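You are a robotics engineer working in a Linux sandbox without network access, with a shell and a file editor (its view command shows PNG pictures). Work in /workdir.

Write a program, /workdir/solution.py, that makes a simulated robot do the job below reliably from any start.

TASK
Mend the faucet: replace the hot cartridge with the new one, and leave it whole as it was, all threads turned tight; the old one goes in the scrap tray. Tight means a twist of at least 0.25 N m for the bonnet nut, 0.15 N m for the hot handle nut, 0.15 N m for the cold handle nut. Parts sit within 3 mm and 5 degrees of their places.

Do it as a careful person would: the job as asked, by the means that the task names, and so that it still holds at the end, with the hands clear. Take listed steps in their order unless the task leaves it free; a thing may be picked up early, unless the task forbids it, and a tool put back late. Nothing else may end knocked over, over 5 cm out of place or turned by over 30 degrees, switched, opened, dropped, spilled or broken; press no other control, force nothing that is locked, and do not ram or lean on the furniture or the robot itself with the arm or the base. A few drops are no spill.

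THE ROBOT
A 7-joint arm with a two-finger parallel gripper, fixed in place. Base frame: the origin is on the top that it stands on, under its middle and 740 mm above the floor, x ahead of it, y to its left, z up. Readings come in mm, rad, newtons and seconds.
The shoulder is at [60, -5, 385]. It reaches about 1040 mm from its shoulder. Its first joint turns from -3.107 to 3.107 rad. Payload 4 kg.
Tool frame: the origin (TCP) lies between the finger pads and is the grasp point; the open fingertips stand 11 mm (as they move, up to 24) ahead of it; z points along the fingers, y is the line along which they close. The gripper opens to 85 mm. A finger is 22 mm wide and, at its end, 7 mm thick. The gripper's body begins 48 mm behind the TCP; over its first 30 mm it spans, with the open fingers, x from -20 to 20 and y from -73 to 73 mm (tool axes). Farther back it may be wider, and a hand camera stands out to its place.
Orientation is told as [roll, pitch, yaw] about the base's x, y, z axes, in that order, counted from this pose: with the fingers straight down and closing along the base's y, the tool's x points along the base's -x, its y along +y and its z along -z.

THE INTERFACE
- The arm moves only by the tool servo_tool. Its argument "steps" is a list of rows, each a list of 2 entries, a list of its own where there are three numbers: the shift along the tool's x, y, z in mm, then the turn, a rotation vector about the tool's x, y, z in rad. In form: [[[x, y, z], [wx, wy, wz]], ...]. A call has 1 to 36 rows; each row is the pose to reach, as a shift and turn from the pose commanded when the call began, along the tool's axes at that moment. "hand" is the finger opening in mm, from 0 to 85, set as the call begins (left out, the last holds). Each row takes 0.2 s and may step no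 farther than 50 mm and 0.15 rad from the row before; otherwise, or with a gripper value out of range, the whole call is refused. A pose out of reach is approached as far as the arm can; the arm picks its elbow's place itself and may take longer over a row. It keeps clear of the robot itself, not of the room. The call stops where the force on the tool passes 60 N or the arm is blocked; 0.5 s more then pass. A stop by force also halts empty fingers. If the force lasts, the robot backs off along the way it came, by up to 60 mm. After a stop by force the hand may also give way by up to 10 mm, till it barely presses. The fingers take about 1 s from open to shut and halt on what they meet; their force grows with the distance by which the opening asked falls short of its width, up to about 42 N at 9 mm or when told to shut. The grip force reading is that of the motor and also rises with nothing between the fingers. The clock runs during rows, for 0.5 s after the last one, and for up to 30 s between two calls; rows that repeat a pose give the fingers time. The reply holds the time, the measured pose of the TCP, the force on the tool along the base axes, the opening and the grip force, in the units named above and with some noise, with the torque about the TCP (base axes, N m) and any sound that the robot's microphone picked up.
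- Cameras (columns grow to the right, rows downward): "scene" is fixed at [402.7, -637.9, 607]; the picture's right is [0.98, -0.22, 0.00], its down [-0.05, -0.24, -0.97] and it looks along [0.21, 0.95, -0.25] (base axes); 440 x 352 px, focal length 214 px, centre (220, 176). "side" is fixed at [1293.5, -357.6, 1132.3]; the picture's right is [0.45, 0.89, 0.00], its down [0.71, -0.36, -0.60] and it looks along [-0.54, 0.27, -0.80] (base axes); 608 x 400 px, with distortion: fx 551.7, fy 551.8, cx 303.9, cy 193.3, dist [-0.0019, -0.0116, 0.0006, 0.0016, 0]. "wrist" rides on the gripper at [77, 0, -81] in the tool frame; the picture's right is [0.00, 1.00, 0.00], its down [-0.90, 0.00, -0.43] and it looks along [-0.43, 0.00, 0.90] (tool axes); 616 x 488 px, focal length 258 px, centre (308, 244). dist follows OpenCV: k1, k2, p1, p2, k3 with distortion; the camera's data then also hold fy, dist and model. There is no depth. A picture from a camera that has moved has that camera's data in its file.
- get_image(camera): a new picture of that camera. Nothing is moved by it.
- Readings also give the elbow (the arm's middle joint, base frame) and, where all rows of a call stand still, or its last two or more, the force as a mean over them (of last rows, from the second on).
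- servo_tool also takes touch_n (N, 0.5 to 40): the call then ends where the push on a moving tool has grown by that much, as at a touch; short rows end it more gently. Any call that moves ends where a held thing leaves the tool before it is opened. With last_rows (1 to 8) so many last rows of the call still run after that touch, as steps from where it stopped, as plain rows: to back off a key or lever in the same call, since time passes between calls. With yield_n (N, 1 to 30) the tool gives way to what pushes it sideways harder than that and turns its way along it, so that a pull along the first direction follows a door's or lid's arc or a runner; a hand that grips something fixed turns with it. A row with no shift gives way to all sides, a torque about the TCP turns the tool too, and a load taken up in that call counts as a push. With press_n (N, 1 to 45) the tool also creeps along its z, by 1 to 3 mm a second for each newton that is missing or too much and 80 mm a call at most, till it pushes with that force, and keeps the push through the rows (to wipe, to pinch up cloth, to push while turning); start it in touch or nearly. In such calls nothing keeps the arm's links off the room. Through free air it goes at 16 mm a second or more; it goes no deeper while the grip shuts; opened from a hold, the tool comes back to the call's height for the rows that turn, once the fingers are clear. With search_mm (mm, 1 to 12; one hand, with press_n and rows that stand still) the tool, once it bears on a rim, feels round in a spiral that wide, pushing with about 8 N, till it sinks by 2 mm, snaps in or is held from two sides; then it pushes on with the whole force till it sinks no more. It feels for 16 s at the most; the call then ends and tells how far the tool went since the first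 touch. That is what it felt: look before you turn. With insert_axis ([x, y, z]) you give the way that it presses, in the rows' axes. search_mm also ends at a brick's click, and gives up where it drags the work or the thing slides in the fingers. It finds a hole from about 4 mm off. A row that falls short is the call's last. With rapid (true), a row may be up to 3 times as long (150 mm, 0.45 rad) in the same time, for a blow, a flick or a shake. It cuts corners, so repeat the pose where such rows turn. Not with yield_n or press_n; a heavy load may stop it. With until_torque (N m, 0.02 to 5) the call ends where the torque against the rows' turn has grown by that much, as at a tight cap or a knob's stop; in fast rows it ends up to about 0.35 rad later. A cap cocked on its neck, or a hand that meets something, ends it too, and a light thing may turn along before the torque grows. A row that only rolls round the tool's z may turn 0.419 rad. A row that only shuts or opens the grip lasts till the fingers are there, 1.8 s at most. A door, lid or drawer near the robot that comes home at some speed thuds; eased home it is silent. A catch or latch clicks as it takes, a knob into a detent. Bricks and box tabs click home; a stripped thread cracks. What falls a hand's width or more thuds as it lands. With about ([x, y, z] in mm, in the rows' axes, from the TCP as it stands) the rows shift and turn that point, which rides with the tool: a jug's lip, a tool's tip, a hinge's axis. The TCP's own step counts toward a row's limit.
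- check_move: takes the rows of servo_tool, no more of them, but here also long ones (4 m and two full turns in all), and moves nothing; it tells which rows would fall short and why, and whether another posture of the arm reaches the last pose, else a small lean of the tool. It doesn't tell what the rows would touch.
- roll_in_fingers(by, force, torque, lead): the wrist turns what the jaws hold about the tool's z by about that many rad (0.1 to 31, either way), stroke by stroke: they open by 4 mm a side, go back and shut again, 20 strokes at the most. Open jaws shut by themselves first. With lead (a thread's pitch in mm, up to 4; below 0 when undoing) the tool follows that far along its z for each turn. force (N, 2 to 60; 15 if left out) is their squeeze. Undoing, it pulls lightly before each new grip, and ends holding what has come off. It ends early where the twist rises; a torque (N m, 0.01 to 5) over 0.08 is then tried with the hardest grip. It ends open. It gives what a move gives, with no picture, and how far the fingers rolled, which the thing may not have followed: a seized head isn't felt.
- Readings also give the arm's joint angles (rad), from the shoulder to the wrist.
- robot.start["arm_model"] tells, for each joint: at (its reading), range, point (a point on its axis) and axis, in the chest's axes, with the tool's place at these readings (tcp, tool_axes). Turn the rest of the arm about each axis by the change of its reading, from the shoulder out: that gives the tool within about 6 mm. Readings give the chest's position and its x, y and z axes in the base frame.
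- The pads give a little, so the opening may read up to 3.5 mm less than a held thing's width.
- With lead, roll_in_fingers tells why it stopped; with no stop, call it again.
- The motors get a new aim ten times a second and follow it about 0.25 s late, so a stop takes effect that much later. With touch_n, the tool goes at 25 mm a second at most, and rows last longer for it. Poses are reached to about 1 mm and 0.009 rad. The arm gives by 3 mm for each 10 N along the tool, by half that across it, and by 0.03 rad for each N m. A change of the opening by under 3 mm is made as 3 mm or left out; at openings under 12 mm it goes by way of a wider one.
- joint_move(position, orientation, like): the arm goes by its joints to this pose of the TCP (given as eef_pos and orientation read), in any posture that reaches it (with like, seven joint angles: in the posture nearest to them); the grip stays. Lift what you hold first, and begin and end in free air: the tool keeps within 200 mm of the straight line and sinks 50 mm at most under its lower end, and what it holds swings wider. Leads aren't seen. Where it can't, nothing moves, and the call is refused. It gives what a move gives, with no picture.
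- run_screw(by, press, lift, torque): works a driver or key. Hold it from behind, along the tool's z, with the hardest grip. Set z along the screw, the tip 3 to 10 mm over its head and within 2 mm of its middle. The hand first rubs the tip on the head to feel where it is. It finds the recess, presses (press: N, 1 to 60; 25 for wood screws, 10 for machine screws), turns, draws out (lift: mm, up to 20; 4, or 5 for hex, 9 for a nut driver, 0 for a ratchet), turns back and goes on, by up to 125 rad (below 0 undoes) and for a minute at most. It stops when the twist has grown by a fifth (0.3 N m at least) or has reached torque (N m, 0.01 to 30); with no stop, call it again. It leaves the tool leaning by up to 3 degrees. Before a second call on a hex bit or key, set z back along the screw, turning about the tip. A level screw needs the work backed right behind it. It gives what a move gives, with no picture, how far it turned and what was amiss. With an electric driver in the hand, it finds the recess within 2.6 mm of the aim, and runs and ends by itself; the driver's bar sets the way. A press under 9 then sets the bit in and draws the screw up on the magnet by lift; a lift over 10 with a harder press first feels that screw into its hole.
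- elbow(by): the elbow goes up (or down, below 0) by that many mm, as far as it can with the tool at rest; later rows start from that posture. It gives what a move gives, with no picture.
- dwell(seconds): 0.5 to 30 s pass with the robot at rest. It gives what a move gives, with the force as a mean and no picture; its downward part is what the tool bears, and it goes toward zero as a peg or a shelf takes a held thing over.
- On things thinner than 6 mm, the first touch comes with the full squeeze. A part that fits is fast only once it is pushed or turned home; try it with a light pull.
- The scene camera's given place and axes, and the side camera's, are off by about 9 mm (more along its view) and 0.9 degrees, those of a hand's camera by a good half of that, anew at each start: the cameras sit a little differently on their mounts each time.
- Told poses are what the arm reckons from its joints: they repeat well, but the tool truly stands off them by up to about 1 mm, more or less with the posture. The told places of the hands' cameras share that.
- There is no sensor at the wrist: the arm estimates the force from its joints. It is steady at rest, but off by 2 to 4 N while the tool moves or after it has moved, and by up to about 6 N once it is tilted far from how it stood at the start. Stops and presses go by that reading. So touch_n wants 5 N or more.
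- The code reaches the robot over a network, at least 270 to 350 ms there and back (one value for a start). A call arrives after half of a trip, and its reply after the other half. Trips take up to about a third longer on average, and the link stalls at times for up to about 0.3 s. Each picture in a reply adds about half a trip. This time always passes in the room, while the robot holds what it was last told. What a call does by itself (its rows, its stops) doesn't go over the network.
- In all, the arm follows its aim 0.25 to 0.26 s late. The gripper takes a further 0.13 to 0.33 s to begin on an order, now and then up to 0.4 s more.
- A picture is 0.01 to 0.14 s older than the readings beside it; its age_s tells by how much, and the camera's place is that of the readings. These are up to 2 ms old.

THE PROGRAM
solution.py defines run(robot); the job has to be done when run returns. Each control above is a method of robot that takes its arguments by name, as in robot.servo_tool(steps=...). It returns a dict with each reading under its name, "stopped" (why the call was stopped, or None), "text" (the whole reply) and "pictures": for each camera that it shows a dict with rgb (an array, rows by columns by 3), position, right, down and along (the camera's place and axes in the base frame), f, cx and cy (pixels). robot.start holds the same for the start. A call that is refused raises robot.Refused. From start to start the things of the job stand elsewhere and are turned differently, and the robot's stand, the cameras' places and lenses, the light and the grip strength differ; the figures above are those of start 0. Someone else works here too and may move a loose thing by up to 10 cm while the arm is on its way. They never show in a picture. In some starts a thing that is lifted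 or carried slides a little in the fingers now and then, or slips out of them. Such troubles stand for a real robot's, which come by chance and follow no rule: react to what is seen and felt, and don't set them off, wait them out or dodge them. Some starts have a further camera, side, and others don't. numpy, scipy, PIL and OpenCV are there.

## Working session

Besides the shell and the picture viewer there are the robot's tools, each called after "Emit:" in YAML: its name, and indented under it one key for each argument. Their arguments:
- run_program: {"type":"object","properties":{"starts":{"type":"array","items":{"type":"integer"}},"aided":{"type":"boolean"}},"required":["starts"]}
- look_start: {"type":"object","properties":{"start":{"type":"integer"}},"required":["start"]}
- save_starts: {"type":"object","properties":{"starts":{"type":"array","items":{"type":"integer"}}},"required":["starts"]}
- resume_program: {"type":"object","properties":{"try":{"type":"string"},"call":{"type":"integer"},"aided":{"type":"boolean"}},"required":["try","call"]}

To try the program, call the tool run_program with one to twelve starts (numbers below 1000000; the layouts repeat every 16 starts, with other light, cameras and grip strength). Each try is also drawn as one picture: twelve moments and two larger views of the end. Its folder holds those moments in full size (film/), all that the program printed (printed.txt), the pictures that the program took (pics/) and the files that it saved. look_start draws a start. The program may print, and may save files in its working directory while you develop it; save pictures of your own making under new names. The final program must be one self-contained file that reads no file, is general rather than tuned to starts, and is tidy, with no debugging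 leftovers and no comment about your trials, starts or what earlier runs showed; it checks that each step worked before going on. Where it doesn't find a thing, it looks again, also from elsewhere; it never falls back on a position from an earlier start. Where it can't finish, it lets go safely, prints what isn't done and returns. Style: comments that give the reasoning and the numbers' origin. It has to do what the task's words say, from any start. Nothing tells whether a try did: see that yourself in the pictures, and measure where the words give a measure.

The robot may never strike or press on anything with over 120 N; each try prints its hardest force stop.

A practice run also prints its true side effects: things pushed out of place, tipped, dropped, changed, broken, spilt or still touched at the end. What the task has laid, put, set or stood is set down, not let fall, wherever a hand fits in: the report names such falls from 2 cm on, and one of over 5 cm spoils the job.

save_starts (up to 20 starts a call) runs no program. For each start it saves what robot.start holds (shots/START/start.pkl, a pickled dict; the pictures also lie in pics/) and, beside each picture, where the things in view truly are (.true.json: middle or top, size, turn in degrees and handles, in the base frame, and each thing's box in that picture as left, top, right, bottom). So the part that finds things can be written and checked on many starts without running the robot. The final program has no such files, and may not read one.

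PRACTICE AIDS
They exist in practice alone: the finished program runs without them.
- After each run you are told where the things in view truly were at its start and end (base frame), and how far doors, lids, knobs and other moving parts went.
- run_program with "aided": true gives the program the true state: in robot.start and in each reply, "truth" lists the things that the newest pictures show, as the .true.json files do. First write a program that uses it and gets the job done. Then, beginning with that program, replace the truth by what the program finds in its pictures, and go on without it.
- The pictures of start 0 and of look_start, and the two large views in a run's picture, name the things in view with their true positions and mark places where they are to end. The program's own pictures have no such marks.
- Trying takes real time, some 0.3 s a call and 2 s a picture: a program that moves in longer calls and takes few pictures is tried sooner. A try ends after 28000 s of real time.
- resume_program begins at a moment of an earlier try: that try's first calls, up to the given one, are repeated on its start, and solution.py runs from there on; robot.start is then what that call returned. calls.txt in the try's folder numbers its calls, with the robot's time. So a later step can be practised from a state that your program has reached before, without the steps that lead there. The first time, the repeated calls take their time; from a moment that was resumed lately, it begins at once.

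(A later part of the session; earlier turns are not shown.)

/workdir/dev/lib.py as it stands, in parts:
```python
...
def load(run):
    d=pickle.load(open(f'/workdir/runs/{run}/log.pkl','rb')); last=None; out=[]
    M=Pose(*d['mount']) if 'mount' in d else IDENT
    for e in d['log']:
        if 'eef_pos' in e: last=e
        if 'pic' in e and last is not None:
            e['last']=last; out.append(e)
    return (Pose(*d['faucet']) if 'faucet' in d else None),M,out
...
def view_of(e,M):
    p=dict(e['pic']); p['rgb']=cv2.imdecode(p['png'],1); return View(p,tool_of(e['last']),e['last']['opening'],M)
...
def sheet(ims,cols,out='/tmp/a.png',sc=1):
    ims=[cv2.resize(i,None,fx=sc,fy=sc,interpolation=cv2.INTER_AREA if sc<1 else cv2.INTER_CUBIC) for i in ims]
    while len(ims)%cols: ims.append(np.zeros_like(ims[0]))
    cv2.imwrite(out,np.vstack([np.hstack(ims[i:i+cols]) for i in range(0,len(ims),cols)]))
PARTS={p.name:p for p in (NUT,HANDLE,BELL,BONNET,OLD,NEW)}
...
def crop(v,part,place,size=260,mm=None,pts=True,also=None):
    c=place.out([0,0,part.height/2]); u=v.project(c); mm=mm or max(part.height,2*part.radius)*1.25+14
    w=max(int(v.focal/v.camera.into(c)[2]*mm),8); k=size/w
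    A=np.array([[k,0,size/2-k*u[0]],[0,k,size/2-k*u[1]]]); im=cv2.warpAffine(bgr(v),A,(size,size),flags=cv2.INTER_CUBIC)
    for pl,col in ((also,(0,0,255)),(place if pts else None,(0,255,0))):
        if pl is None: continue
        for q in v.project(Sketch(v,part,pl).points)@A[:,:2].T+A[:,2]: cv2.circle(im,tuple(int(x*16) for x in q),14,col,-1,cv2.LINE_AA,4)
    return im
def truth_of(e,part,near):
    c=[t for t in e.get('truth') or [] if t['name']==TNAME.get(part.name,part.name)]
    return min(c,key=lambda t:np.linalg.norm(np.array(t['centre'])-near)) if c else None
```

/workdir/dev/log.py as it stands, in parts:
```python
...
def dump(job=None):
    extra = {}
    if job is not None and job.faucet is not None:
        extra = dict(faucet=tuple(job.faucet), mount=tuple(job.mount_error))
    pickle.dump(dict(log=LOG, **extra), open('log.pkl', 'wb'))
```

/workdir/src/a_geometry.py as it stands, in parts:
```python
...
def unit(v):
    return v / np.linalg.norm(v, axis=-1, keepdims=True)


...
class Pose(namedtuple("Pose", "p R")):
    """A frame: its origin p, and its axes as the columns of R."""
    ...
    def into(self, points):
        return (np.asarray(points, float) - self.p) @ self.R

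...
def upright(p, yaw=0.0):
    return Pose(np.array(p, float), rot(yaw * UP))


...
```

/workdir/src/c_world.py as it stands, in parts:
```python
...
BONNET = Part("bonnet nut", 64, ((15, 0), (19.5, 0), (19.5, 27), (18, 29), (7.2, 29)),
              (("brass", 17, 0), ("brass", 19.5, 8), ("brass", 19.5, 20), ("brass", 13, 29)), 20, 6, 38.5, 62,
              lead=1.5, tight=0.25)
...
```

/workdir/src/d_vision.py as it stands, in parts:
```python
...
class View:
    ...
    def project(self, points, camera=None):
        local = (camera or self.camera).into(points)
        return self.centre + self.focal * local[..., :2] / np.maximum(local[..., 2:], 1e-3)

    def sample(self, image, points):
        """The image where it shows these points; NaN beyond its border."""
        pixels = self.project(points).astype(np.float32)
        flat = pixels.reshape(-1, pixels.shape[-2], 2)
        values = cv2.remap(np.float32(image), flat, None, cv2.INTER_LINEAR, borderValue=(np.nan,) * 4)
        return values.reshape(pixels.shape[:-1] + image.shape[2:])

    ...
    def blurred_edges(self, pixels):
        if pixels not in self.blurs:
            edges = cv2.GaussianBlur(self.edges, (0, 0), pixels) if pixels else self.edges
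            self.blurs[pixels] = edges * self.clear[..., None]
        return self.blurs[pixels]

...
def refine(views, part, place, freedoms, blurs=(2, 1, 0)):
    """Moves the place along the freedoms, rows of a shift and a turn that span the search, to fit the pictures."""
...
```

```bash
cd /workdir && cat src/e_job.py dev/t3.py dev/lib.py dev/log.py
```

```text
# --------------------------------------------------------------------------------------------- job

# Above this height of the TCP the hand clears everything on the table, the leaflet (265) included.
HIGH = 340.0
# Both threads take four turns. A stroke of the wrist goes from this roll to its opposite.
THREAD_TURNS, STROKE_ROLL = 4, 2.2
# What the hand keeps from other things: where there is room, and at the least.
ROOMY, TIGHT = 15.0, 2.0
PITCHES = (0, 0.15, -0.15, 0.3, -0.3, 0.45, -0.45, 0.65, 0.9)


def hand_at(point, roll=0.0, pitch=0.0):
    """The nearest reachable pose; with roll 0 the camera is on the side away from the base."""
    return pulled_into_reach(Pose(np.array(point, float), tool_axes(bearing(point) + roll - np.pi, pitch)))


def hand_over(point, height):
    """A pose that shows the point between the fingertips and the picture's top."""
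    def off_centre(pose):
        x, _, z = pose.into(point) - CAMERA
        return abs(np.arctan2(-x, z) - 0.25)

    return min((hand_at(vec(*point[:2], height), 0, pitch) for pitch in np.arange(-0.3, 0.71, 0.1)), key=off_centre)


class Job:
    def __init__(self, robot):
        self.arm = Arm(robot)
        self.mount_error = upright([0, 0, 0])
        self.faucet = self.tray = self.leaflet = self.table_edge = None
        self.places = {}
        self.part = self.held = None

    # -- moving among the things

    def solids(self, without=None):
        solids = fixed_solids(self.faucet)
        solids += leaflet_solids(self.leaflet) if self.leaflet else []
        solids += tray_solids(self.tray) if self.tray else []
        return solids + [solid for part, place in self.places.items() if part is not without
                         for solid in part.solids(place)]

    def travel(self, goal):
        """Up, across and down, as low as the things on the way allow."""
        start, solids = self.arm.aim, self.solids()
        points = hand_points(round(self.arm.opening))
        if self.part:
            points = np.vstack([points, self.held.out(self.part.points)])
        needed = min(ROOMY, clearance(solids, [start, goal], points)) - 1
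        for height in np.arange(min(start.p[2], goal.p[2]), HIGH + 60, 20):
            a, b = (pulled_into_reach(pose.raised(max(height - pose.p[2], 0))) for pose in (start, goal))
            rows = straight(start, a, 20) + [a] + sweep(a, b, 22, self.arm.roll) + straight(b, goal, 20)
            if clearance(solids, rows, points) >= needed:
                break
        self.arm.glide(rows)

    def stance(self, part, place, hold, keep_yaw=False):
        """The best tool pose for holding the part at the place, and the room that it leaves the hand."""
        solids, options = self.solids(without=part), []
        if self.on_valve(place):
            solids = fixed_solids(self.faucet)[7:] + (leaflet_solids(self.leaflet) if self.leaflet else [])
        for spin in wrap(np.arange(part.grips) * TURN / part.grips):
            pose = leaned_into_reach(place.spun(spin, place.p) @ hold.inverse())
            if in_reach(pose):
                way_in = [pose.backed(distance) for distance in (0, 20, 45, 80)]
                room = min(clearance(solids, way_in, hand_points(part.opening)), ROOMY)
                merit = room - lean_and_roll(pose)[1] ** 2 - 4 * keep_yaw * abs(spin)
                options.append((merit, room, pose))
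        _, room, pose = max(options, key=lambda option: option[0], default=(0, -np.inf, None))
        return pose, room

    def seat(self, part, raised=0.0):
        return self.faucet.raised(part.seat + raised)

    def on_valve(self, place):
        return np.linalg.norm((place.p - self.faucet.p)[:2]) < 10

    def free_spots(self, part):
        """Places on the table, best first: near the hot valve, with room all round, and well off the edge."""
        grid = np.array(list(product(np.arange(-400, 601, 15), np.arange(self.table_edge + 52, 320, 15), [5.0])))
        spots = self.faucet.out(grid)
        solids = self.solids(without=part) + [block(self.tray, *np.outer(TRAY_HALF, [-1, 1]), (0, TRAY_RIM))]
        # The hand needs room over the new cartridge while all the rest stands about.
        solids += [post(self.places[NEW], 0, 0, 50, 0, 80)] if part in COVERS and NEW in self.places else []
        room = np.min([solid.distance(spots + height * UP) for solid in solids for height in (0, 45)], axis=0)
        reach = np.linalg.norm((spots - SHOULDER)[:, :2], axis=1)
        cost = (np.linalg.norm(grid, axis=1) + 3 * np.maximum(70 - room, 0)
                + 1.5 * np.maximum(self.table_edge + 110 - grid[:, 1], 0))
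        usable = (room > 45) & (reach > REACH[0] + 15) & (reach < REACH[1] - 40)
        return spots[usable][np.argsort(cost[usable])] * [1, 1, 0]

    # -- looking

    def look(self):
        return View(self.arm.picture(), self.arm.pose, self.arm.opening, self.mount_error)

    def look_from(self, pose):
        if self.faucet:
            self.travel(pose)
        else:
            self.arm.glide(sweep(self.arm.aim, pose, 35, self.arm.roll))
        return self.look()

    def find_faucet(self):
        """Looks from the start, then from ahead of the base, in a widening round."""
        def lookouts():
            yield self.look()
            for angle, roll in ((0, 0), (0, -1.3), (0, 1.3), (-0.5, 0), (0.5, 0), (1, 0), (-1, 0)):
                yield self.look_from(hand_at(vec(60 + 400 * np.cos(angle), 400 * np.sin(angle), HIGH + 20), roll, 0.3))

        for view in lookouts():
            for guess in spot_faucet(view):
                if self.measure_faucet(guess):
                    return
        raise Failure("the faucet was not found")

    def measure_faucet(self, guess):
        sightings, self.overviews = [], []

        def sight(view):
            for disc, colour in ((HOT_DISC, view.red), (COLD_DISC, view.blue)):
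                for centre in find_discs(view, colour, guess.out(disc), 40)[:1]:
                    sightings.append((view, disc, view.project(centre)))

        for x in (340, 120, -80):
            self.overviews.append(self.look_from(hand_over(guess.out([x, 0, 0]), HIGH)))
            sight(self.overviews[-1])
        if len(sightings) < 3:
            return False
        self.mount_error, guess, _ = calibrate(sightings, guess)
        self.look_from(hand_at(guess.out([0, 0, HIGH - 50]), -1))
        for roll, height in ((-1.4, 240), (-2.1, 180), (-1.05, 180), (0, 180), (1.05, 180), (2.1, 180), (1.4, 240)):
            sight(self.look_from(hand_at(guess.out([0, 0, height]), roll)))
        self.mount_error, self.faucet, miss = calibrate(sightings, guess)
        for view in self.overviews:
            view.camera = view.told @ self.mount_error
        self.places = {part: self.seat(part) for part in COVERS + (OLD,)}
        return True

    def survey(self):
        self.leaflet, _ = find_leaflet(self.overviews, self.faucet)
        self.tray, _ = find_tray(self.overviews, self.faucet.out([150, 50, 0]), 450)
        self.table_edge = find_table_edge(self.overviews, self.faucet)
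        self.places[NEW] = self.sight(NEW, self.overviews[0])

    # -- handling

    def close_on(self, part):
        self.arm.grip(0)
        if abs(self.arm.opening - part.width) > 4:
            raise Mishap(f"the fingers closed to {self.arm.opening:.0f} mm on the {part.name}")

    def check_hold(self):
        if self.arm.opening < self.part.width - 5:
            raise Mishap(f"the {self.part.name} slipped out of the fingers")

    def reach_for(self, part, pose):
        self.arm.grip(part.opening)
        self.travel(pose.backed(part.height - part.tips + 12))
        self.arm.settle(self.arm.aim)
        self.note("hover", part)
        if self.arm.feel(pose, 8, 4):
            raise Mishap(f"the fingers met something on their way to the {part.name}")

    def take_hold(self, part):
        """Shuts the fingers, which bring the part to their middle, and notes how it sits in them."""
        held = self.arm.pose.inverse() @ self.places[part]
        self.note("around", part)
        self.close_on(part)
        self.part, self.held = part, Pose(held.p * [1, 0, 1], held.R)
        del self.places[part]
        self.note("gripped", part)

    def let_go(self):
        part = self.part
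        self.places[part] = self.arm.pose @ self.held
        self.note("down", part)
        self.arm.grip(part.opening)
        self.part = None
        self.note("released", part)
        self.arm.line(pulled_into_reach(self.arm.aim.backed(part.height - part.tips + 12)), 10)
        self.note("left", part)

    def thread_pose(self, part, roll, raised):
        place = self.seat(part, raised)
        return leaned_into_reach(upright(place.p, bearing(place.p) + roll - np.pi) @ part.hold().inverse())

    def regrip(self, part, roll, raised):
        """Lets the threaded part be, rolls the wrist back and grips it again."""
        self.arm.grip(part.width + 9)
        self.arm.stroke(self.arm.roll - roll)
        self.arm.settle(self.thread_pose(part, roll, raised))
        self.close_on(part)

    def unscrew(self, part):
        self.reach_for(part, self.thread_pose(part, -STROKE_ROLL, 0))
        self.close_on(part)
        turned = 0.0
        while turned < 2 * THREAD_TURNS * TURN:
            if not self.arm.stroke(-2 * STROKE_ROLL, part.lead):
                raise Failure(f"the {part.name} jams")
            turned += 2 * STROKE_ROLL
            raised = part.lead * min(turned / TURN, THREAD_TURNS)
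            if turned > THREAD_TURNS * TURN:
                grip = self.arm.aim
                self.note("unscrewed", part)
                if not self.arm.feel(leaned_into_reach(grip.raised(6)), 8, 1.5):
                    self.part = part
                    self.held = grip.inverse() @ self.seat(part, raised).spun(turned, self.faucet.p)
                    del self.places[part]
                    return
                self.arm.line(grip)
            self.regrip(part, -STROKE_ROLL, raised)
        raise Failure(f"the {part.name} does not come off")

    def lift_off(self, clear_of):
        """Draws the held part straight up until its foot is over this height."""
        start = self.arm.aim
        rise = clear_of + 12 - (start @ self.held).p[2]
        first, last = (leaned_into_reach(start.raised(height)) for height in (min(rise, 18), rise))
        self.carry(lambda: self.arm.glide(straight(start, first, 3) + straight(first, last, 8)))
        self.note("lifted", self.part)

    def carry(self, move):
        try:
            move()
        finally:
            self.check_hold()

    def set_down(self, place):
        pose, room = self.stance(self.part, place, self.held, keep_yaw=True)
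        self.carry(lambda: self.travel(pose.raised(40)))
        self.note("over spot", self.part)
        self.carry(lambda: self.arm.line(pose.raised(10), 12))
        if not self.arm.feel(pose.raised(-10)):
            raise Failure("no table")
        self.check_hold()
        self.let_go()

    def parking(self, part, hold, yaw):
        for spot in self.free_spots(part):
            if self.stance(part, upright(spot, yaw), hold)[1] >= 10:
                return upright(spot, yaw)
        raise Failure(f"there is no room on the table for the {part.name}")

    def take_off(self, part):
        if part.lead:
            self.unscrew(part)
        else:
            self.reach_for(part, self.stance(part, self.places[part], part.hold())[0])
            self.take_hold(part)
        self.lift_off(STEM_TOP)
        self.set_down(self.parking(part, self.held, (self.arm.aim @ self.held).yaw))

    def tray_stance(self, hold):
        """The place nearest to the tray's middle where the old cartridge can be stood in this hold."""
        spots = np.array(list(product((0, -20, 20, -40, 40), (0, -13, 13, -26, 26), [TRAY_FLOOR])))
        for spot in spots[np.argsort(np.linalg.norm(spots, axis=1))]:
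            place = upright(self.tray.out(spot))
            if self.stance(OLD, place, hold)[1] >= 8:
                return place
        return None

    def scrap_old(self):
        for pitch in PITCHES:
            pose, room = self.stance(OLD, self.places[OLD], OLD.hold(pitch))
            if room >= 5 and self.tray_stance(OLD.hold(pitch)):
                break
        else:
            raise Failure("the scrap tray is out of reach")
        self.reach_for(OLD, pose)
        self.take_hold(OLD)
        self.lift_off(80)
        self.set_down(self.tray_stance(self.held))

    def way_out(self):
        """Rows that lift the held part off the table, first sideways where something overhangs it."""
        start, solids = self.arm.aim.raised(3), self.solids()
        hand, body = hand_points(round(self.part.width)), self.held.out(self.part.points)
        options = []
        for shift in np.vstack([np.zeros(3)] + [ring(distance, 12) for distance in (10, 25, 45)]):
            aside = Pose(start.p + shift, start.R)
            rows = straight(start, aside, 5) + straight(aside, pulled_into_reach(aside.raised(90)), 10)
            room = min(clearance(solids, rows, hand), clearance(solids, rows, body) + 4, 8)
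            options.append((room + min(clearance(solids, rows[-9:], body), 8) - 0.03 * np.linalg.norm(shift), rows))
        return [start] + max(options, key=lambda option: option[0])[1]

    def plan_grip(self, part):
        """The least awkward grip that leaves the hand room; True with it if that is the plain one."""
        options = []
        for pitch, aside, higher in sorted(product(PITCHES, (0, 6, -6), (0, 10)), key=lambda o: abs(o[0]) + abs(o[1]) / 25 + o[2] / 30):
            if part.tips + higher + PAD_HALF * abs(np.sin(pitch)) > part.height - 5:
                continue
            pose, room = self.stance(part, self.places[part], part.hold(pitch, aside, higher))
            options.append((room, pose, not (pitch or aside or higher)))
            if room >= 5:
                break
        room, pose, plain = max(options, key=lambda option: option[0])
        if room < TIGHT:
            raise Failure(f"the hand has no room to grip the {part.name}")
        return pose, plain

    def pick_up(self, part):
        for _ in range(4):
            self.locate(part)
            pose, plain = self.plan_grip(part)
            self.reach_for(part, pose)
            self.take_hold(part)
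            self.carry(lambda: self.arm.glide(self.way_out()))
            self.note("lifted", part)
            if plain:
                return
            self.set_down(self.parking(part, self.held, (self.arm.aim @ self.held).yaw))
        raise Failure(f"the {part.name} could not be gripped squarely")

    def locate(self, part):
        self.arm.grip(part.opening)
        for _ in range(4):
            before = self.places[part]
            pose, _ = self.plan_grip(part)
            self.travel(pulled_into_reach(pose.raised(95 - part.tips)))
            self.places[part] = self.sight(part, self.look())
            if np.linalg.norm(self.places[part].p - before.p) < 8:
                return
        raise Mishap(f"the {part.name} keeps moving")

    def put_on(self, part):
        """Lowers the held part over the stem, or into the valve, until it bears."""
        raised = part.lead * THREAD_TURNS
        entry = 80 if part is NEW else STEM_TOP
        pose, _ = self.stance(part, self.seat(part, raised), self.held, keep_yaw=True)
        rise = entry + 12 - part.seat - raised
        self.carry(lambda: self.travel(pose.raised(rise)))
        self.held = self.in_hand(part)
        pose, _ = self.stance(part, self.seat(part, raised), self.held, keep_yaw=True)
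        self.arm.settle(leaned_into_reach(pose.raised(rise - 6)))
        self.note("aligned", part)
        touched = self.arm.feel(leaned_into_reach(pose.raised(-6)), 6, 2.5)
        self.check_hold()
        gap = (self.arm.pose @ self.held).p[2] - part.seat - raised
        print(part.name, "touched", touched, "gap", round(gap, 1))
        if part is NEW:
            self.arm.follow([self.arm.aim] * 12, press_n=35)
            print("  pressed to", round((self.arm.pose @ self.held).p[2] - part.seat, 1), self.arm.reply["stopped"])
            self.arm.aim = self.arm.pose
        elif gap > 3:
            raise Failure(f"the {part.name} does not go on")

    def tighten(self, part):
        """Quick strokes to just short of the seat, then slow ones until the twist rises and holds."""
        turned, loose = 0.0, (THREAD_TURNS - 0.08) * TURN
        while turned < (THREAD_TURNS + 1.5) * TURN:
            before = self.arm.roll
            room = max(before + STROKE_ROLL, 0.1)
            if turned < loose - 0.1:
                free = self.arm.stroke(min(room, loose - turned), part.lead, until_torque=0.35)
            else:
                free = self.arm.stroke(min(room, 1.0), part.lead, step=0.04, until_torque=1.2 * part.tight)
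            turned += before - self.arm.roll
            if not free:
                print(part.name, "turned", round(turned / TURN, 3), self.arm.reply["stopped"][:60], self.arm.twist)
                if self.twist_home(part):
                    self.held = self.arm.pose.inverse() @ self.seat(part)
                    return
            if self.arm.roll < 0.3 - STROKE_ROLL:
                raised = part.lead * max(THREAD_TURNS - turned / TURN, 0)
                self.regrip(part, STROKE_ROLL if turned < loose - 2 else 1.0, raised)
        raise Failure(f"the {part.name} does not get tight")

    def mean_twist(self):
        twists = []
        for _ in range(4):
            self.arm.follow([self.arm.aim])
            twists.append(self.arm.twist)
        print("   ", twists)
        return np.mean(twists)

    def twist_home(self, part):
        """Turns in small steps until the part bears twice the twist asked for; False if it just follows."""
        self.arm.grip(part.width + 9)
        idle = self.mean_twist()
        self.close_on(part)
        best = 0.0
        for _ in range(10):
            self.arm.stroke(0.03)
            best = max(best, self.mean_twist() - idle)
            if best >= 2 * part.tight:
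                break
        return best >= 1.4 * part.tight

    def fit(self, part):
        self.pick_up(part)
        self.put_on(part)
        if part.lead:
            self.tighten(part)
        self.let_go()
        self.places[part] = self.seat(part)

    def mend(self):
        self.find_faucet()
        self.survey()
        for part in COVERS:
            self.take_off(part)
        self.scrap_old()
        for part in (NEW,) + COVERS[::-1]:
            self.fit(part)
        self.check_cold()
        self.look_from(hand_over(self.faucet.out([100, 0, 0]), HIGH))

    def check_cold(self):
        place = self.faucet @ upright([VALVE_SPACING, 0, NUT.seat])
        pose = leaned_into_reach(upright(place.p, bearing(place.p) - np.pi) @ NUT.hold().inverse())
        self.arm.grip(NUT.opening)
        self.travel(pulled_into_reach(pose.raised(30)))
        self.arm.settle(pose)
        print("cold", self.twist_home(NUT))
        self.arm.grip(NUT.opening)
        self.arm.line(pulled_into_reach(pose.raised(30)))
NAMES={NUT:'hot handle nut',HANDLE:'cross handle',BELL:'trim bell',BONNET:'bonnet nut',OLD:'hot cartridge',NEW:'new cartridge'}
class Aided(Job):
    def truth(self,part,near):
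        c=[t for t in self.arm.robot.truth if t['name']==NAMES[part]]
        if not c: return None
        t=min(c,key=lambda t:np.linalg.norm(np.array(t['centre'])-near))
        return t
    def note(self,tag,part):
        TAG[0]=f'{tag}:{part.name}'; self.look(); 
        place=self.arm.pose@self.held if self.part is part else self.places[part]
        LOG[-1].update(part=part.name,place=tuple(place),holding=self.part is part)
        mid=place.out([0,0,part.height/2]); t=self.truth(part,mid); TAG[0]=''
        if t is None: print(' ',tag,part.name,'not in truth'); return
        d=np.array(t['centre'])-mid
        if np.linalg.norm(d)>2.2 or t['tilt']>2: print(' ',self.arm.robot.n,tag,part.name,'off',d.round(1),'tilt',t['tilt'],'open',self.arm.opening)
    def sight(self,part,view):
        if part not in self.places: self.look_from(hand_over(self.faucet.out([200,60,0]),HIGH))
        near=self.places[part].p if part in self.places else self.faucet.p
        t=self.truth(part,near); LOG[-1].update(tag='sight:'+part.name,part=part.name,place=tuple(self.places.get(part,self.faucet)),holding=False)
        if t is None: raise Failure('not seen '+part.name)
        if t['tilt']>5: raise Failure('lying '+str(t))
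        p=upright([*t['centre'][:2],t['foot_top_z'][0]],np.radians(t['yaw']))
        if part in self.places and np.linalg.norm(p.p-near)>3: print('  MOVED',part.name,(p.p-near).round())
        return p
    def in_hand(self,part):
        self.note('in hand',part); return self.held
def run(robot):
    job=Aided(Logged(robot))
    try:
        job.mend(); print('DONE')
    except Failure as e:
        print('FAIL',e); TAG[0]='fail'; job.look()
        job.arm.line(pulled_into_reach(job.arm.aim.raised(100))); job.look()
    finally: dump(job)
import sys,pickle,glob,os
sys.path.insert(0,'/workdir/dev')
for _f in sorted(glob.glob('/workdir/src/*.py')): exec(compile(open(_f).read(),_f,'exec'))
IDENT=Pose(np.zeros(3),np.eye(3))
def load(run):
    d=pickle.load(open(f'/workdir/runs/{run}/log.pkl','rb')); last=None; out=[]
    M=Pose(*d['mount']) if 'mount' in d else IDENT
    for e in d['log']:
        if 'eef_pos' in e: last=e
        if 'pic' in e and last is not None:
            e['last']=last; out.append(e)
    return (Pose(*d['faucet']) if 'faucet' in d else None),M,out
def tool_of(e): return Pose(np.array(e['eef_pos'],float),Rotation.from_euler('xyz',e['orientation']).as_matrix()@FINGERS_DOWN)
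def view_of(e,M):
    p=dict(e['pic']); p['rgb']=cv2.imdecode(p['png'],1); return View(p,tool_of(e['last']),e['last']['opening'],M)
def bgr(v): return np.ascontiguousarray(v.rgb[...,::-1]).astype(np.uint8)
def draw(im,v,pts,c=(0,255,0),r=1,k=1):
    for u in v.project(np.reshape(pts,(-1,3))):
        if np.isfinite(u).all() and abs(u).max()<3000: cv2.circle(im,tuple(int(x*16) for x in (u+.5)*k-.5),int(r*16),c,-1,cv2.LINE_AA,4)
def sheet(ims,cols,out='/tmp/a.png',sc=1):
    ims=[cv2.resize(i,None,fx=sc,fy=sc,interpolation=cv2.INTER_AREA if sc<1 else cv2.INTER_CUBIC) for i in ims]
    while len(ims)%cols: ims.append(np.zeros_like(ims[0]))
    cv2.imwrite(out,np.vstack([np.hstack(ims[i:i+cols]) for i in range(0,len(ims),cols)]))
PARTS={p.name:p for p in (NUT,HANDLE,BELL,BONNET,OLD,NEW)}
TNAME={'handle nut':'hot handle nut','old cartridge':'hot cartridge'}
def crop(v,part,place,size=260,mm=None,pts=True,also=None):
    c=place.out([0,0,part.height/2]); u=v.project(c); mm=mm or max(part.height,2*part.radius)*1.25+14
    w=max(int(v.focal/v.camera.into(c)[2]*mm),8); k=size/w
    A=np.array([[k,0,size/2-k*u[0]],[0,k,size/2-k*u[1]]]); im=cv2.warpAffine(bgr(v),A,(size,size),flags=cv2.INTER_CUBIC)
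    for pl,col in ((also,(0,0,255)),(place if pts else None,(0,255,0))):
        if pl is None: continue
        for q in v.project(Sketch(v,part,pl).points)@A[:,:2].T+A[:,2]: cv2.circle(im,tuple(int(x*16) for x in q),14,col,-1,cv2.LINE_AA,4)
    return im
def truth_of(e,part,near):
    c=[t for t in e.get('truth') or [] if t['name']==TNAME.get(part.name,part.name)]
    return min(c,key=lambda t:np.linalg.norm(np.array(t['centre'])-near)) if c else None


# ---- dev logging
import pickle, inspect
LOG = []
class Logged:
    def __init__(self, robot):
        self._r = robot; self.start = robot.start; self.Refused = robot.Refused; self.truth = robot.start.get('truth'); self.n = 0
    def __getattr__(self, name):
        f = getattr(self._r, name)
        def call(**k):
            r = f(**k); self.n += 1
            if r.get('truth') is not None: self.truth = r['truth']
            st = [s.function for s in inspect.stack(0)[1:9]]
            e = {a: b for a, b in r.items() if a != 'pictures'}
            e.update(n=self.n, call=name, stack=st, args={a: b for a, b in k.items() if a != 'steps'}, rows=len(k.get('steps', [])), tag=TAG[0])
            if r.get('pictures', {}).get('wrist'):
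                p = dict(r['pictures']['wrist']); p['png'] = cv2.imencode('.png', p.pop('rgb'))[1]; e['pic'] = p
            LOG.append(e)
            return r
        return call
TAG = ['']
def dump(job=None):
    extra = {}
    if job is not None and job.faucet is not None:
        extra = dict(faucet=tuple(job.faucet), mount=tuple(job.mount_error))
    pickle.dump(dict(log=LOG, **extra), open('log.pkl', 'wb'))
```

```bash
cd /workdir; ls runs
```

```text
002_start1
003_start0
004_start0
005_start0
006_start0
007_start0
008_start0
009_start0
010_start0
011_start0
012_start0
013_start0
014_start0
015_start0
015_start10
015_start4
015_start7
016_start1
016_start11
016_start13
016_start15
016_start3
016_start4
016_start5
016_start6
016_start8
016_start9
017_start0
017_start9
018_start1
018_start10
018_start11
018_start2
018_start4
018_start9
```

View /workdir/start0/pics/000_side.png

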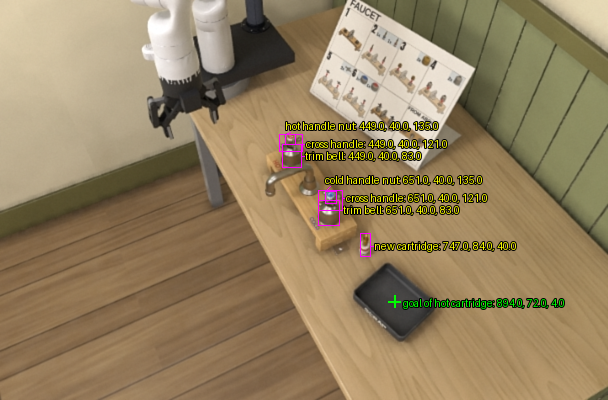

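```bash
cd /workdir && cat dev/tail.py dev/sheet.py; cat > /tmp/ls.py <<'E'
exec(open('/workdir/dev/lib.py').read())
import collections
for run in ['017_start0','017_start9','018_start1','018_start2','018_start4','018_start9','018_start10','018_start11']:
    F,M,E=load(run)
    print(run,len(E),collections.Counter(e['tag'].split(':')[0] for e in E).most_common())
F,M,E=load('017_start0')
for e in E[11:16]:
    print(e['tag'],e['truth'])
E
python3 /tmp/ls.py | cut -c1-2500
```

```text
import sys,pickle,numpy as np
# tail.py run from to [truth name]
L=pickle.load(open(f'/workdir/runs/{sys.argv[1]}/log.pkl','rb'))['log']
a,b=int(sys.argv[2]),int(sys.argv[3]); name=sys.argv[4] if len(sys.argv)>4 else None
if a<0: a+=len(L)+1; b=len(L)
for e in L[a-1:b]:
    t=[(t['centre'],t['tilt'],t['yaw']) for t in e.get('truth') or [] if t['name']==name]
    if 'eef_pos' in e and len(t)>1: t=[min(t,key=lambda x:np.linalg.norm(np.array(x[0][:2])-e['eef_pos'][:2]))]
    st=[s for s in e['stack'] if s not in('servo','follow','glide','<lambda>','carry','picture')][:2]
    if 'eef_pos' in e: print(e['n'],e['time'],'/'.join(st),e['rows'],e['args'] or '',e['eef_pos'],'F',e['contact_force'],'Tz',e['wrist_torque'][2],'o',e['opening'],*t,(e['stopped'] or '')[:110],e.get('sound',''))
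    else: print(e['n'],'pic',e['tag'],*t)
import sys,pickle,cv2,numpy as np
# sheet.py out cols scale data.pkl tag...
out,cols,sc,f=sys.argv[1],int(sys.argv[2]),float(sys.argv[3]),sys.argv[4]
D=pickle.load(open(f,'rb')); tags=sys.argv[5:]
ims=[]
for d in D:
    if tags and not any(d['tag'].startswith(t) for t in tags): continue
    im=np.ascontiguousarray(d['pic']['rgb'][:,:,::-1]); im=cv2.resize(im,None,fx=sc,fy=sc,interpolation=cv2.INTER_AREA)
    cv2.putText(im,d['tag'],(3,14),0,0.5,(0,255,0),1); ims.append(im)
while len(ims)%cols: ims.append(np.zeros_like(ims[0]))
cv2.imwrite(out,np.vstack([np.hstack(ims[i:i+cols]) for i in range(0,len(ims),cols)]))
017_start0 103 [('', 12), ('hover', 10), ('lifted', 10), ('down', 10), ('released', 10), ('left', 10), ('around', 8), ('gripped', 8), ('sight', 6), ('over spot', 5), ('in hand', 5), ('aligned', 5), ('unscrewed', 2), ('snug', 2)]
017_start9 25 [('', 11), ('hover', 2), ('lifted', 2), ('fail', 2), ('sight', 1), ('unscrewed', 1), ('over spot', 1), ('down', 1), ('released', 1), ('left', 1), ('around', 1), ('gripped', 1)]
018_start1 111 [('', 13), ('hover', 11), ('lifted', 11), ('down', 11), ('released', 11), ('left', 11), ('around', 9), ('gripped', 9), ('sight', 7), ('over spot', 6), ('in hand', 5), ('aligned', 5), ('unscrewed', 2)]
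018_start2 65 [('', 11), ('hover', 7), ('lifted', 6), ('down', 6), ('released', 6), ('left', 6), ('over spot', 5), ('around', 5), ('gripped', 4), ('sight', 3), ('unscrewed', 2), ('fail', 2), ('in hand', 1), ('aligned', 1)]
018_start4 41 [('', 12), ('hover', 4), ('lifted', 4), ('over spot', 3), ('down', 3), ('released', 3), ('left', 3), ('unscrewed', 2), ('around', 2), ('gripped', 2), ('fail', 2), ('sight', 1)]
018_start9 111 [('', 12), ('hover', 11), ('lifted', 11), ('down', 11), ('released', 11), ('left', 11), ('around', 9), ('gripped', 9), ('sight', 8), ('over spot', 6), ('in hand', 5), ('aligned', 5), ('unscrewed', 2)]
018_start10 77 [('', 12), ('hover', 8), ('lifted', 7), ('down', 7), ('released', 7), ('left', 7), ('around', 6), ('gripped', 6), ('over spot', 5), ('sight', 4), ('unscrewed', 2), ('in hand', 2), ('aligned', 2), ('fail', 2)]
018_start11 105 [('', 11), ('hover', 11), ('lifted', 10), ('down', 10), ('released', 10), ('left', 10), ('around', 9), ('gripped', 9), ('sight', 7), ('over spot', 6), ('in hand', 4), ('aligned', 4), ('unscrewed', 2), ('fail', 2)]
sight:new cartridge [{'name': 'new cartridge', 'centre': [747.0, 84.0, 40.0], 'size': [22.0, 22.0, 79.0], 'yaw': 94.0, 'tilt': 0, 'foot_top_z': [0.0, 79.0]}, {'name': 'trim bell', 'centre': [449.0, 40.0, 83.0], 'size': [48.0, 48.0, 55.0], 'yaw': 0.0, 'tilt': 0, 'foot_top_z': [55.0, 110.0]}, {'name': 'cross handle', 'centre': [449.0, 40.0, 121.0], 'size': [60.0, 60.0, 14.0], 'yaw': 0.0, 'tilt': 0, 'foot_top_z': [114.0, 128.0]}, {'name': 'trim bell', 'centre': [651.0, 40.0, 83.0], 'size': [48.0, 48.0, 55.0], 'yaw': 0.0, 'tilt': 0, 'foot_top_z': [55.0, 110.0]}, {'name': 'cross handle', 'centre': [651.0, 40.0, 121.0], 'size': [60.0, 60.0, 14.0], 'yaw': 0.0, 'tilt': 0, 'foot_top_z': [114.0, 128.0]}, {'name': 'hot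 handle nut', 'centre': [449.0, 40.0, 135.0], 'size': [25.0, 25.0, 14.0], 'yaw': 0.0, 'tilt': 0, 'foot_top_z': [128.0, 142.0]}, {'name': 'cold handle nut', 'centre': [651.0, 40.0, 135.0], 'size': [25.0, 25.0, 14.0], 'yaw': 0.0, 'tilt': 0, 'foot_top_z': [128.0, 142.0]}, {'name': 'scrap tray inside', 'top': [894.0, 72.0, 4.0], 'size': [140.0, 110.0], 'yaw': 15.0}, {'name': 'scrap tray', 'centre': [894.0, 72.0, 14.0], 'size': [150.0, 120.0, 28.0], 'yaw': 15.0, 'tilt': 0, 'foot_top_z': [0.0, 28.0]}]
hover:handle nut [{'name': 'new cartridge', 'centre': [747.0, 84.0, 40.0], 'size': [22.0, 22.0, 79.0], 'yaw': 94.0, 'tilt': 0, 'foot_top_z': [0.0, 79.0]}, {'name': 'trim bell', 'centre': [449.0, 40.0, 83.0], 'size': [48.0, 48.0, 55.0], 'yaw': 0.0, 'tilt': 0, 'foot_top_z': [55.0, 110.0]}, {'name': 'cross handle', 'centre': [449.0, 40.0, 121.0], 'size': [60.0, 60.0, 14.0], 'yaw': 0.0, 'tilt': 0, 'foot_top_z': [114.0, 128.0]}, {'name': 'cold cartridge', 'centre': [651.0, 40.0, 96.0], 'size': [22.0, 22.0, 79.0], 'yaw': 0.0, 'tilt': 0, 'foot_top_z': [56.0, 135.0]}, {'name': 'trim bell', 'centre': [651.0, 40.0, 83.0], 'size': [48.0, 48.0, 55.0], 'yaw': 0.0, 'tilt': 0, 'foot_top_z': [55.0, 110.0]}, {'name': 'cross handle', 'centre': [651.0, 40.0, 121.0], 'size': [60.0, 60.0, 14.0], 'yaw': 0.0, 'tilt': 0, 'foot_top_z': [114.0, 128.0]}, {'name': 'hot handle nut', 'centre': [449.0, 40.0, 135.0], 'size': [25.0, 25.0, 14.0], 'yaw': 0.0, 'tilt': 0, 'foot_top_z': [128.0, 142.0]}, {'name': 'cold handle nut', 'centre': [651.0, 40.0, 135.0], 'size': [25.0, 25.0, 14.0], 'yaw': 0.0, 'tilt': 0, 'foot_top_z': [128.0, 142.0]}, {'name': 'scrap tray inside', 'top': [894.0, 72.0, 4.0], 'size': [140.0, 110.0], 'yaw': 15.0}, {'name': 'leaflet', 'centre': [370.0, 375.0, 133.0], 'size': [420.0, 193.0, 265.0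], 'yaw': 15.0, 'tilt': 0, 'foot_top_z': [0.0, 265.0]}]
unscrewed:handle nut [{'name': 'new cartridge', 'centre': [747.0, 84.0, 40.0], 'size': [22.0, 22.0, 79.0], 'yaw': 94.0, 'tilt': 0, 'foot_top_z': [0.0, 79.0]}, {'name': 'trim bell', 'centre': [449.0, 40.0, 83.0], 'size': [48.0, 48.0, 55.0], 'yaw': 0.0, 'tilt': 0, 'foot_top_z': [55.0, 110.0]}, {'name': 'cross handle', 'centre': [449.0, 40.0, 121.0], 'size': [60.0, 60.0, 14.0], 'yaw': 0.0, 'tilt': 0, 'foot_top_z': [114.0, 128.0]}, {'name': 'trim bell', 'centre': [651.0, 40.0, 83.0], 'size': [48.0, 48.0, 55.0], 'yaw': 0.0, 'tilt': 0, 'foot_top_z': [55.0, 110.0]}, {'name': 'cross handle', 'centre': [651.0, 40.0, 121.0], 'size': [60.0, 60.0, 14.0], 'yaw': 0.0, 'tilt': 0, 'foot_top_z': [114.0, 128.0]}, {'name': 'hot handle nut', 'centre': [449.0, 40.0, 138.0], 'size': [25.0, 25.0, 14.0], 'yaw': 72.0, 'tilt': 0, 'foot_top_z': [131.0, 145.0]}, {'name': 'cold handle nut', 'centre': [651.0, 40.0, 135.0], 'size': [25.0, 25.0, 14.0], 'yaw': 0.0, 'tilt': 0, 'foot_top_z': [128.0, 142.0]}, {'name': 'scrap tray inside', 'top': [894.0, 72.0, 4.0], 'size': [140.0, 110.0], 'yaw': 15.0}, {'name': 'leaflet', 'centre': [370.0, 375.0, 133.0], 'size': [420.0, 193.0, 265.0], 'yaw': 15.0, 'tilt': 0, 'foot_top_z': [0.0, 265.0]}]
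lifted:handle nut [{'name': 'new cartridge', 'centre': [747.0, 84.0, 40.0], 'size': [22.0, 22.0, 79.0], 'yaw': 94.0, 'tilt': 0, 'foot_top_z': [0.0, 79.0]}, {'name': 'trim bell', 'centre': [449.0, 40.0, 83.0], 'size': [48.0, 48.0, 55.0], 'yaw': 0.0, 'tilt': 0, 'foot_top_z': [55.0, 110.0]}, {'name': 'cross handle', 'centre': [449.0, 40.0, 121.0], 'size': [60.0, 60.0, 14.0], 'yaw': 0.0, 'tilt': 0, 'foot_top_z': [114.0, 128.0]}, {'name': 'trim bell', 'centre': [651.0, 40.0, 83.0], 'size': [48.0, 48.0, 55.0], 'yaw': 0.0, 'tilt': 0, 'foot_top_z': [55.0, 110.0]}, {'name': 'cross handle', 'centre': [651.0, 40.0, 121.0], 'size': [60.0, 60.0, 14.0], 'yaw': 0.0, 'tilt': 0, 'foot_top_z': [114.0, 128.0]}, {'name': 'hot handle nut', 'centre': [449.0, 40.0, 154.0], 'size': [25.0, 25.0, 14.0], 'yaw': 72.0, 'tilt': 0, 'foot_top_z': [147.0, 161.0]}, {'name': 'cold handle nut', 'centre': [651.0, 40.0, 135.0], 'size': [25.0, 25.0, 14.0], 'yaw': 0.0, 'tilt': 0, 'foot_top_z': [128.0, 142.0]}, {'name': 'hot cartridge', 'centre': [449.0, 40.0, 95.0], 'size': [22.0, 22.0, 79.0], 'yaw': 0.0, 'tilt': 0, 'foot_top_z': [56.0, 135.0]}, {'name': 'scrap tray inside', 'top': [894.0, 72.0, 4.0], 'size': [140.0, 110.0], 'yaw': 15.0}, {'name': 'leaflet', 'centre': [370.0, 375.0, 133.0], 'size': [420.0, 193.0, 265.0], 'yaw': 15.0, 'tilt': 0, 'foot_top_z': [0.0, 265.0]}]
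over spot:handle nut [{'name': 'new cartridge', 'centre': [747.0, 84.0, 40.0], 'size': [22.0, 22.0, 79.0], 'yaw': 94.0, 'tilt': 0, 'foot_top_z': [0.0, 79.0]}, {'name': 'trim bell', 'centre': [449.0, 40.0, 83.0], 'size': [48.0, 48.0, 55.0], 'yaw': 0.0, 'tilt': 0, 'foot_top_z': [55.0, 110.0]}, {'name': 'cross handle', 'centre': [449.0, 40.0, 121.0], 'size': [60.0, 60.0, 14.0], 'yaw': 0.0, 'tilt': 0, 'foot_top_z': [114.0, 128.0]}, {'name': 'trim bell', 'centre': [651.0, 40.0, 83.0], 'size': [48.0, 48.0, 55.0], 'yaw': 0.0, 'tilt': 0, 'foot_top_z': [55.0, 110.0]}, {'name': 'cross handle', 'centre': [651.0, 40.0, 121.0], 'size': [60.0, 60.0, 14.0], 'yaw': 0.0, 'tilt': 0, 'foot_top_z': [114.0, 128.0]}, {'name': 'hot handle nut', 'centre': [449.0, 161.0, 47.0], 'size': [25.0, 25.0, 14.0], 'yaw': 72.0, 'tilt': 0, 'foot_top_z': [40.0, 55.0]}, {'name': 'cold handle nut', 'centre': [651.0, 40.0, 135.0], 'size': [25.0, 25.0, 14.0], 'yaw': 0.0, 'tilt': 0, 'foot_top_z': [128.0, 142.0]}, {'name': 'scrap tray inside', 'top': [894.0, 72.0, 4.0], 'size': [140.0, 110.0], 'yaw': 15.0}, {'name': 'leaflet', 'centre': [370.0, 375.0, 133.0], 'size': [420.0, 193.0, 265.0], 'yaw': 15.0, 'tilt': 0, 'foot_top_z': [0.0, 265.0]}]
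```

```bash
cd /workdir && rm -f /tmp/a.png; cat > /tmp/v.py <<'E'
exec(open('/workdir/dev/lib.py').read())
ims=[]
for run in ['017_start0','018_start1','018_start9']:
    F,M,E=load(run)
    for name in ['handle nut','cross handle','trim bell','bonnet nut','new cartridge']:
        part=PARTS[name]
        es=[e for e in E if e.get('part')==name and e['tag'].split(':')[0] in('hover',)]
        e=es[-1]
        v=view_of(e,M); pl=Pose(*e['place']); t=truth_of(e,part,pl.p)
        pl=upright([*t['centre'][:2],t['foot_top_z'][0]],np.radians(t['yaw']))
        ims.append(crop(v,part,pl,300,pts=False))
sheet(ims,5)
E
python3 /tmp/v.py
```

```text
(no output)
```

View /tmp/a.png

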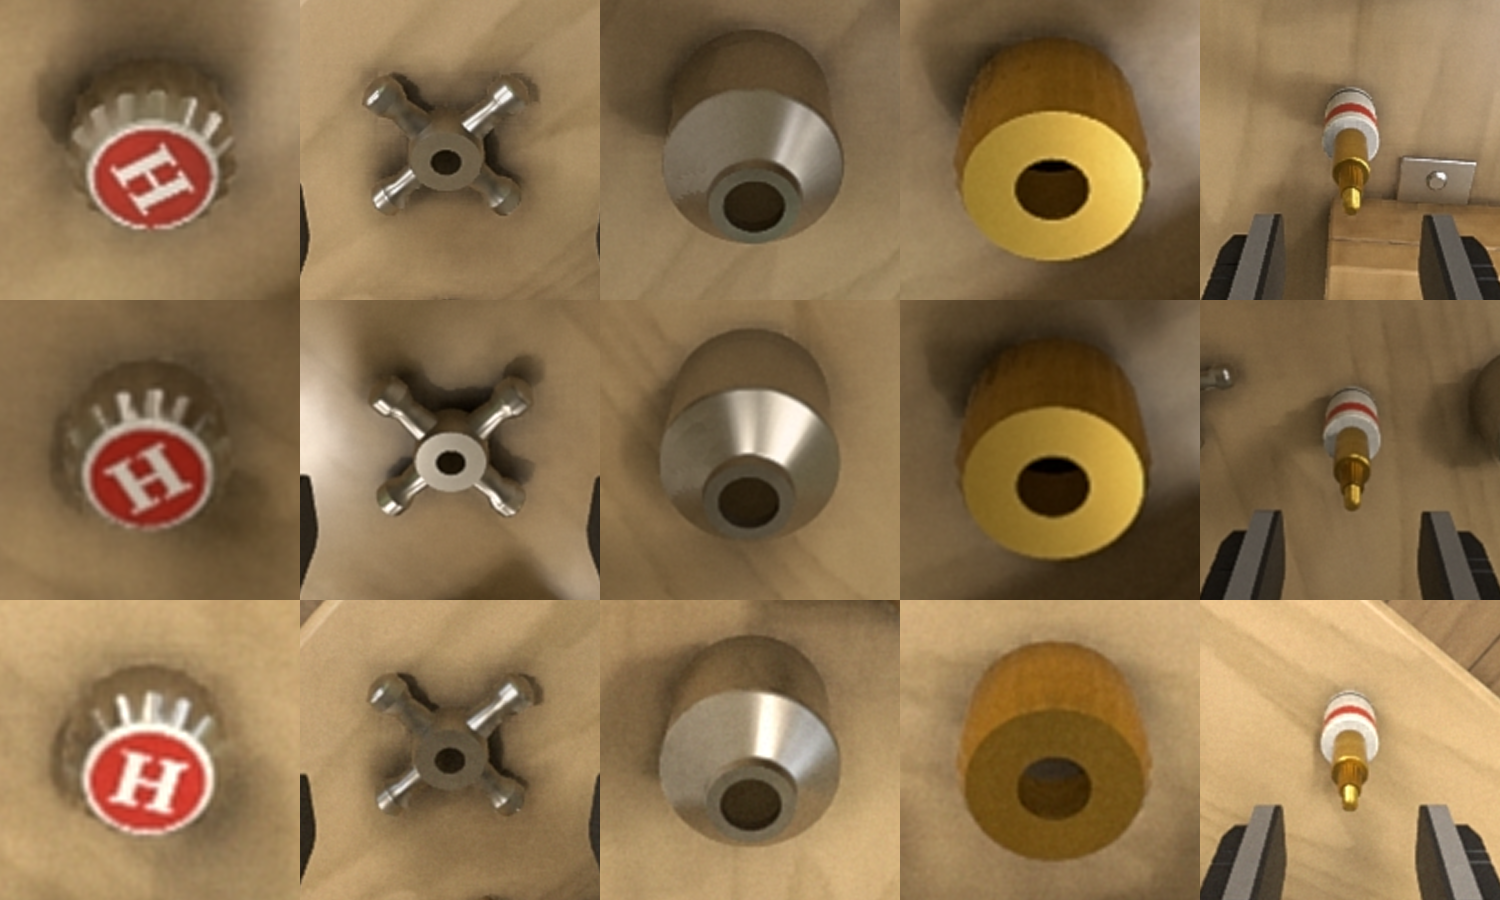

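```bash
cd /workdir && rm -f /tmp/a.png; cat > /tmp/v.py <<'E'
exec(open('/workdir/dev/lib.py').read())
# ring evidence maps over (r,z), after aligning each picture by the part's own fit
RUNS=['017_start0','018_start1','018_start9','018_start2','018_start10','018_start11','018_start4']
XY=np.array([[3,0,0,0,0,0],[0,3,0,0,0,0]],float)
maps={}
BON=replace(BONNET,profile=((15,0),(19,0),(19,28.9),(18,29),(7.2,29)))
for run in RUNS:
    F,M,E=load(run)
    for e in E:
        if not e.get('tag'): continue
        v=None
        for name in ['handle nut','cross handle','trim bell','bonnet nut','new cartridge']:
            part=PARTS[name]
            if e.get('holding') and e.get('part')==name: continue
            t=truth_of(e,part,F.p)
            if t is None or t['tilt']>1 or t['foot_top_z'][0]>1: continue
            pl=upright([*t['centre'][:2],0],np.radians(t['yaw']))
            v=v or view_of(e,M)
            c=v.camera.into(pl.p); u=v.project(pl.out(part.points))
            if np.linalg.norm(c)>230 or c[2]<30 or not np.isfinite(v.sample(v.clear,pl.out(part.points))).all(): continue
            pl2,_=refine([v],part,pl,XY,(1,0))
            d=(pl2.p-pl.p)
            toward=unit((v.camera.p-pl.p)*[1,1,0])
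            rs=np.arange(1,28,0.25); zs=np.arange(-3,part.height+4,0.5)
            ang=np.arctan2(toward[1],toward[0])+np.linspace(-1.1,1.1,15)
            out=[]
            for a in (ang,ang+np.pi):
                P=np.stack(np.broadcast_arrays(rs[None,:,None]*np.cos(a),rs[None,:,None]*np.sin(a),zs[:,None,None]),-1)+pl2.p
                T=np.stack([-np.sin(a),np.cos(a),0*a],-1)
                dr=v.project(P+T)-v.project(P); db=2*np.arctan2(dr[...,1],dr[...,0])
                ed=v.sample(v.blurred_edges(0),P.reshape(len(zs),-1,3)).reshape(*P.shape[:3],2)
                out.append(np.nan_to_num(-(ed[...,0]*np.cos(db)+ed[...,1]*np.sin(db))).mean(-1))
            maps.setdefault(name,[]).append((out,d,d@toward))
pickle.dump(maps,open('/tmp/maps.pkl','wb'))
ims=[]
for name,L in maps.items():
    D=np.array([l[1] for l in L]); print(name,len(L),'mean',D.mean(0).round(2),'sd',D.std(0).round(2),'toward',np.mean([l[2] for l in L]).round(2))
    part=PARTS[name]
    for k in (0,1):
        m=np.mean([l[0][k] for l in L],0)
        im=cv2.applyColorMap(np.uint8(np.clip(m*400,0,255)),cv2.COLORMAP_INFERNO)
        im=cv2.resize(im,None,fx=2,fy=4,interpolation=cv2.INTER_CUBIC)
        for r,z in part.profile: cv2.circle(im,(int((r-1)*8+1),int((z+3)*8+2)),3,(0,255,0),1)
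        im=im[::-1]; full=np.zeros((700,im.shape[1],3),np.uint8); full[-len(im):]=im; ims.append(full)
sheet(ims,10,sc=0.9)
E
time python3 /tmp/v.py
```

```text
handle nut 121 mean [-0.04  0.3   0.  ] sd [0.56 0.53 0.  ] toward 0.01
cross handle 59 mean [0.3  0.02 0.  ] sd [0.58 0.64 0.  ] toward 0.57
trim bell 40 mean [ 0.2 -0.6  0. ] sd [0.99 1.12 0.  ] toward -0.36
bonnet nut 34 mean [ 0.14 -0.21  0.  ] sd [0.71 0.76 0.  ] toward 0.64
new cartridge 39 mean [-0.03  0.14  0.  ] sd [0.78 0.71 0.  ] toward -0.67
real	0m20.215s
user	0m19.201s
sys	0m0.793s
```

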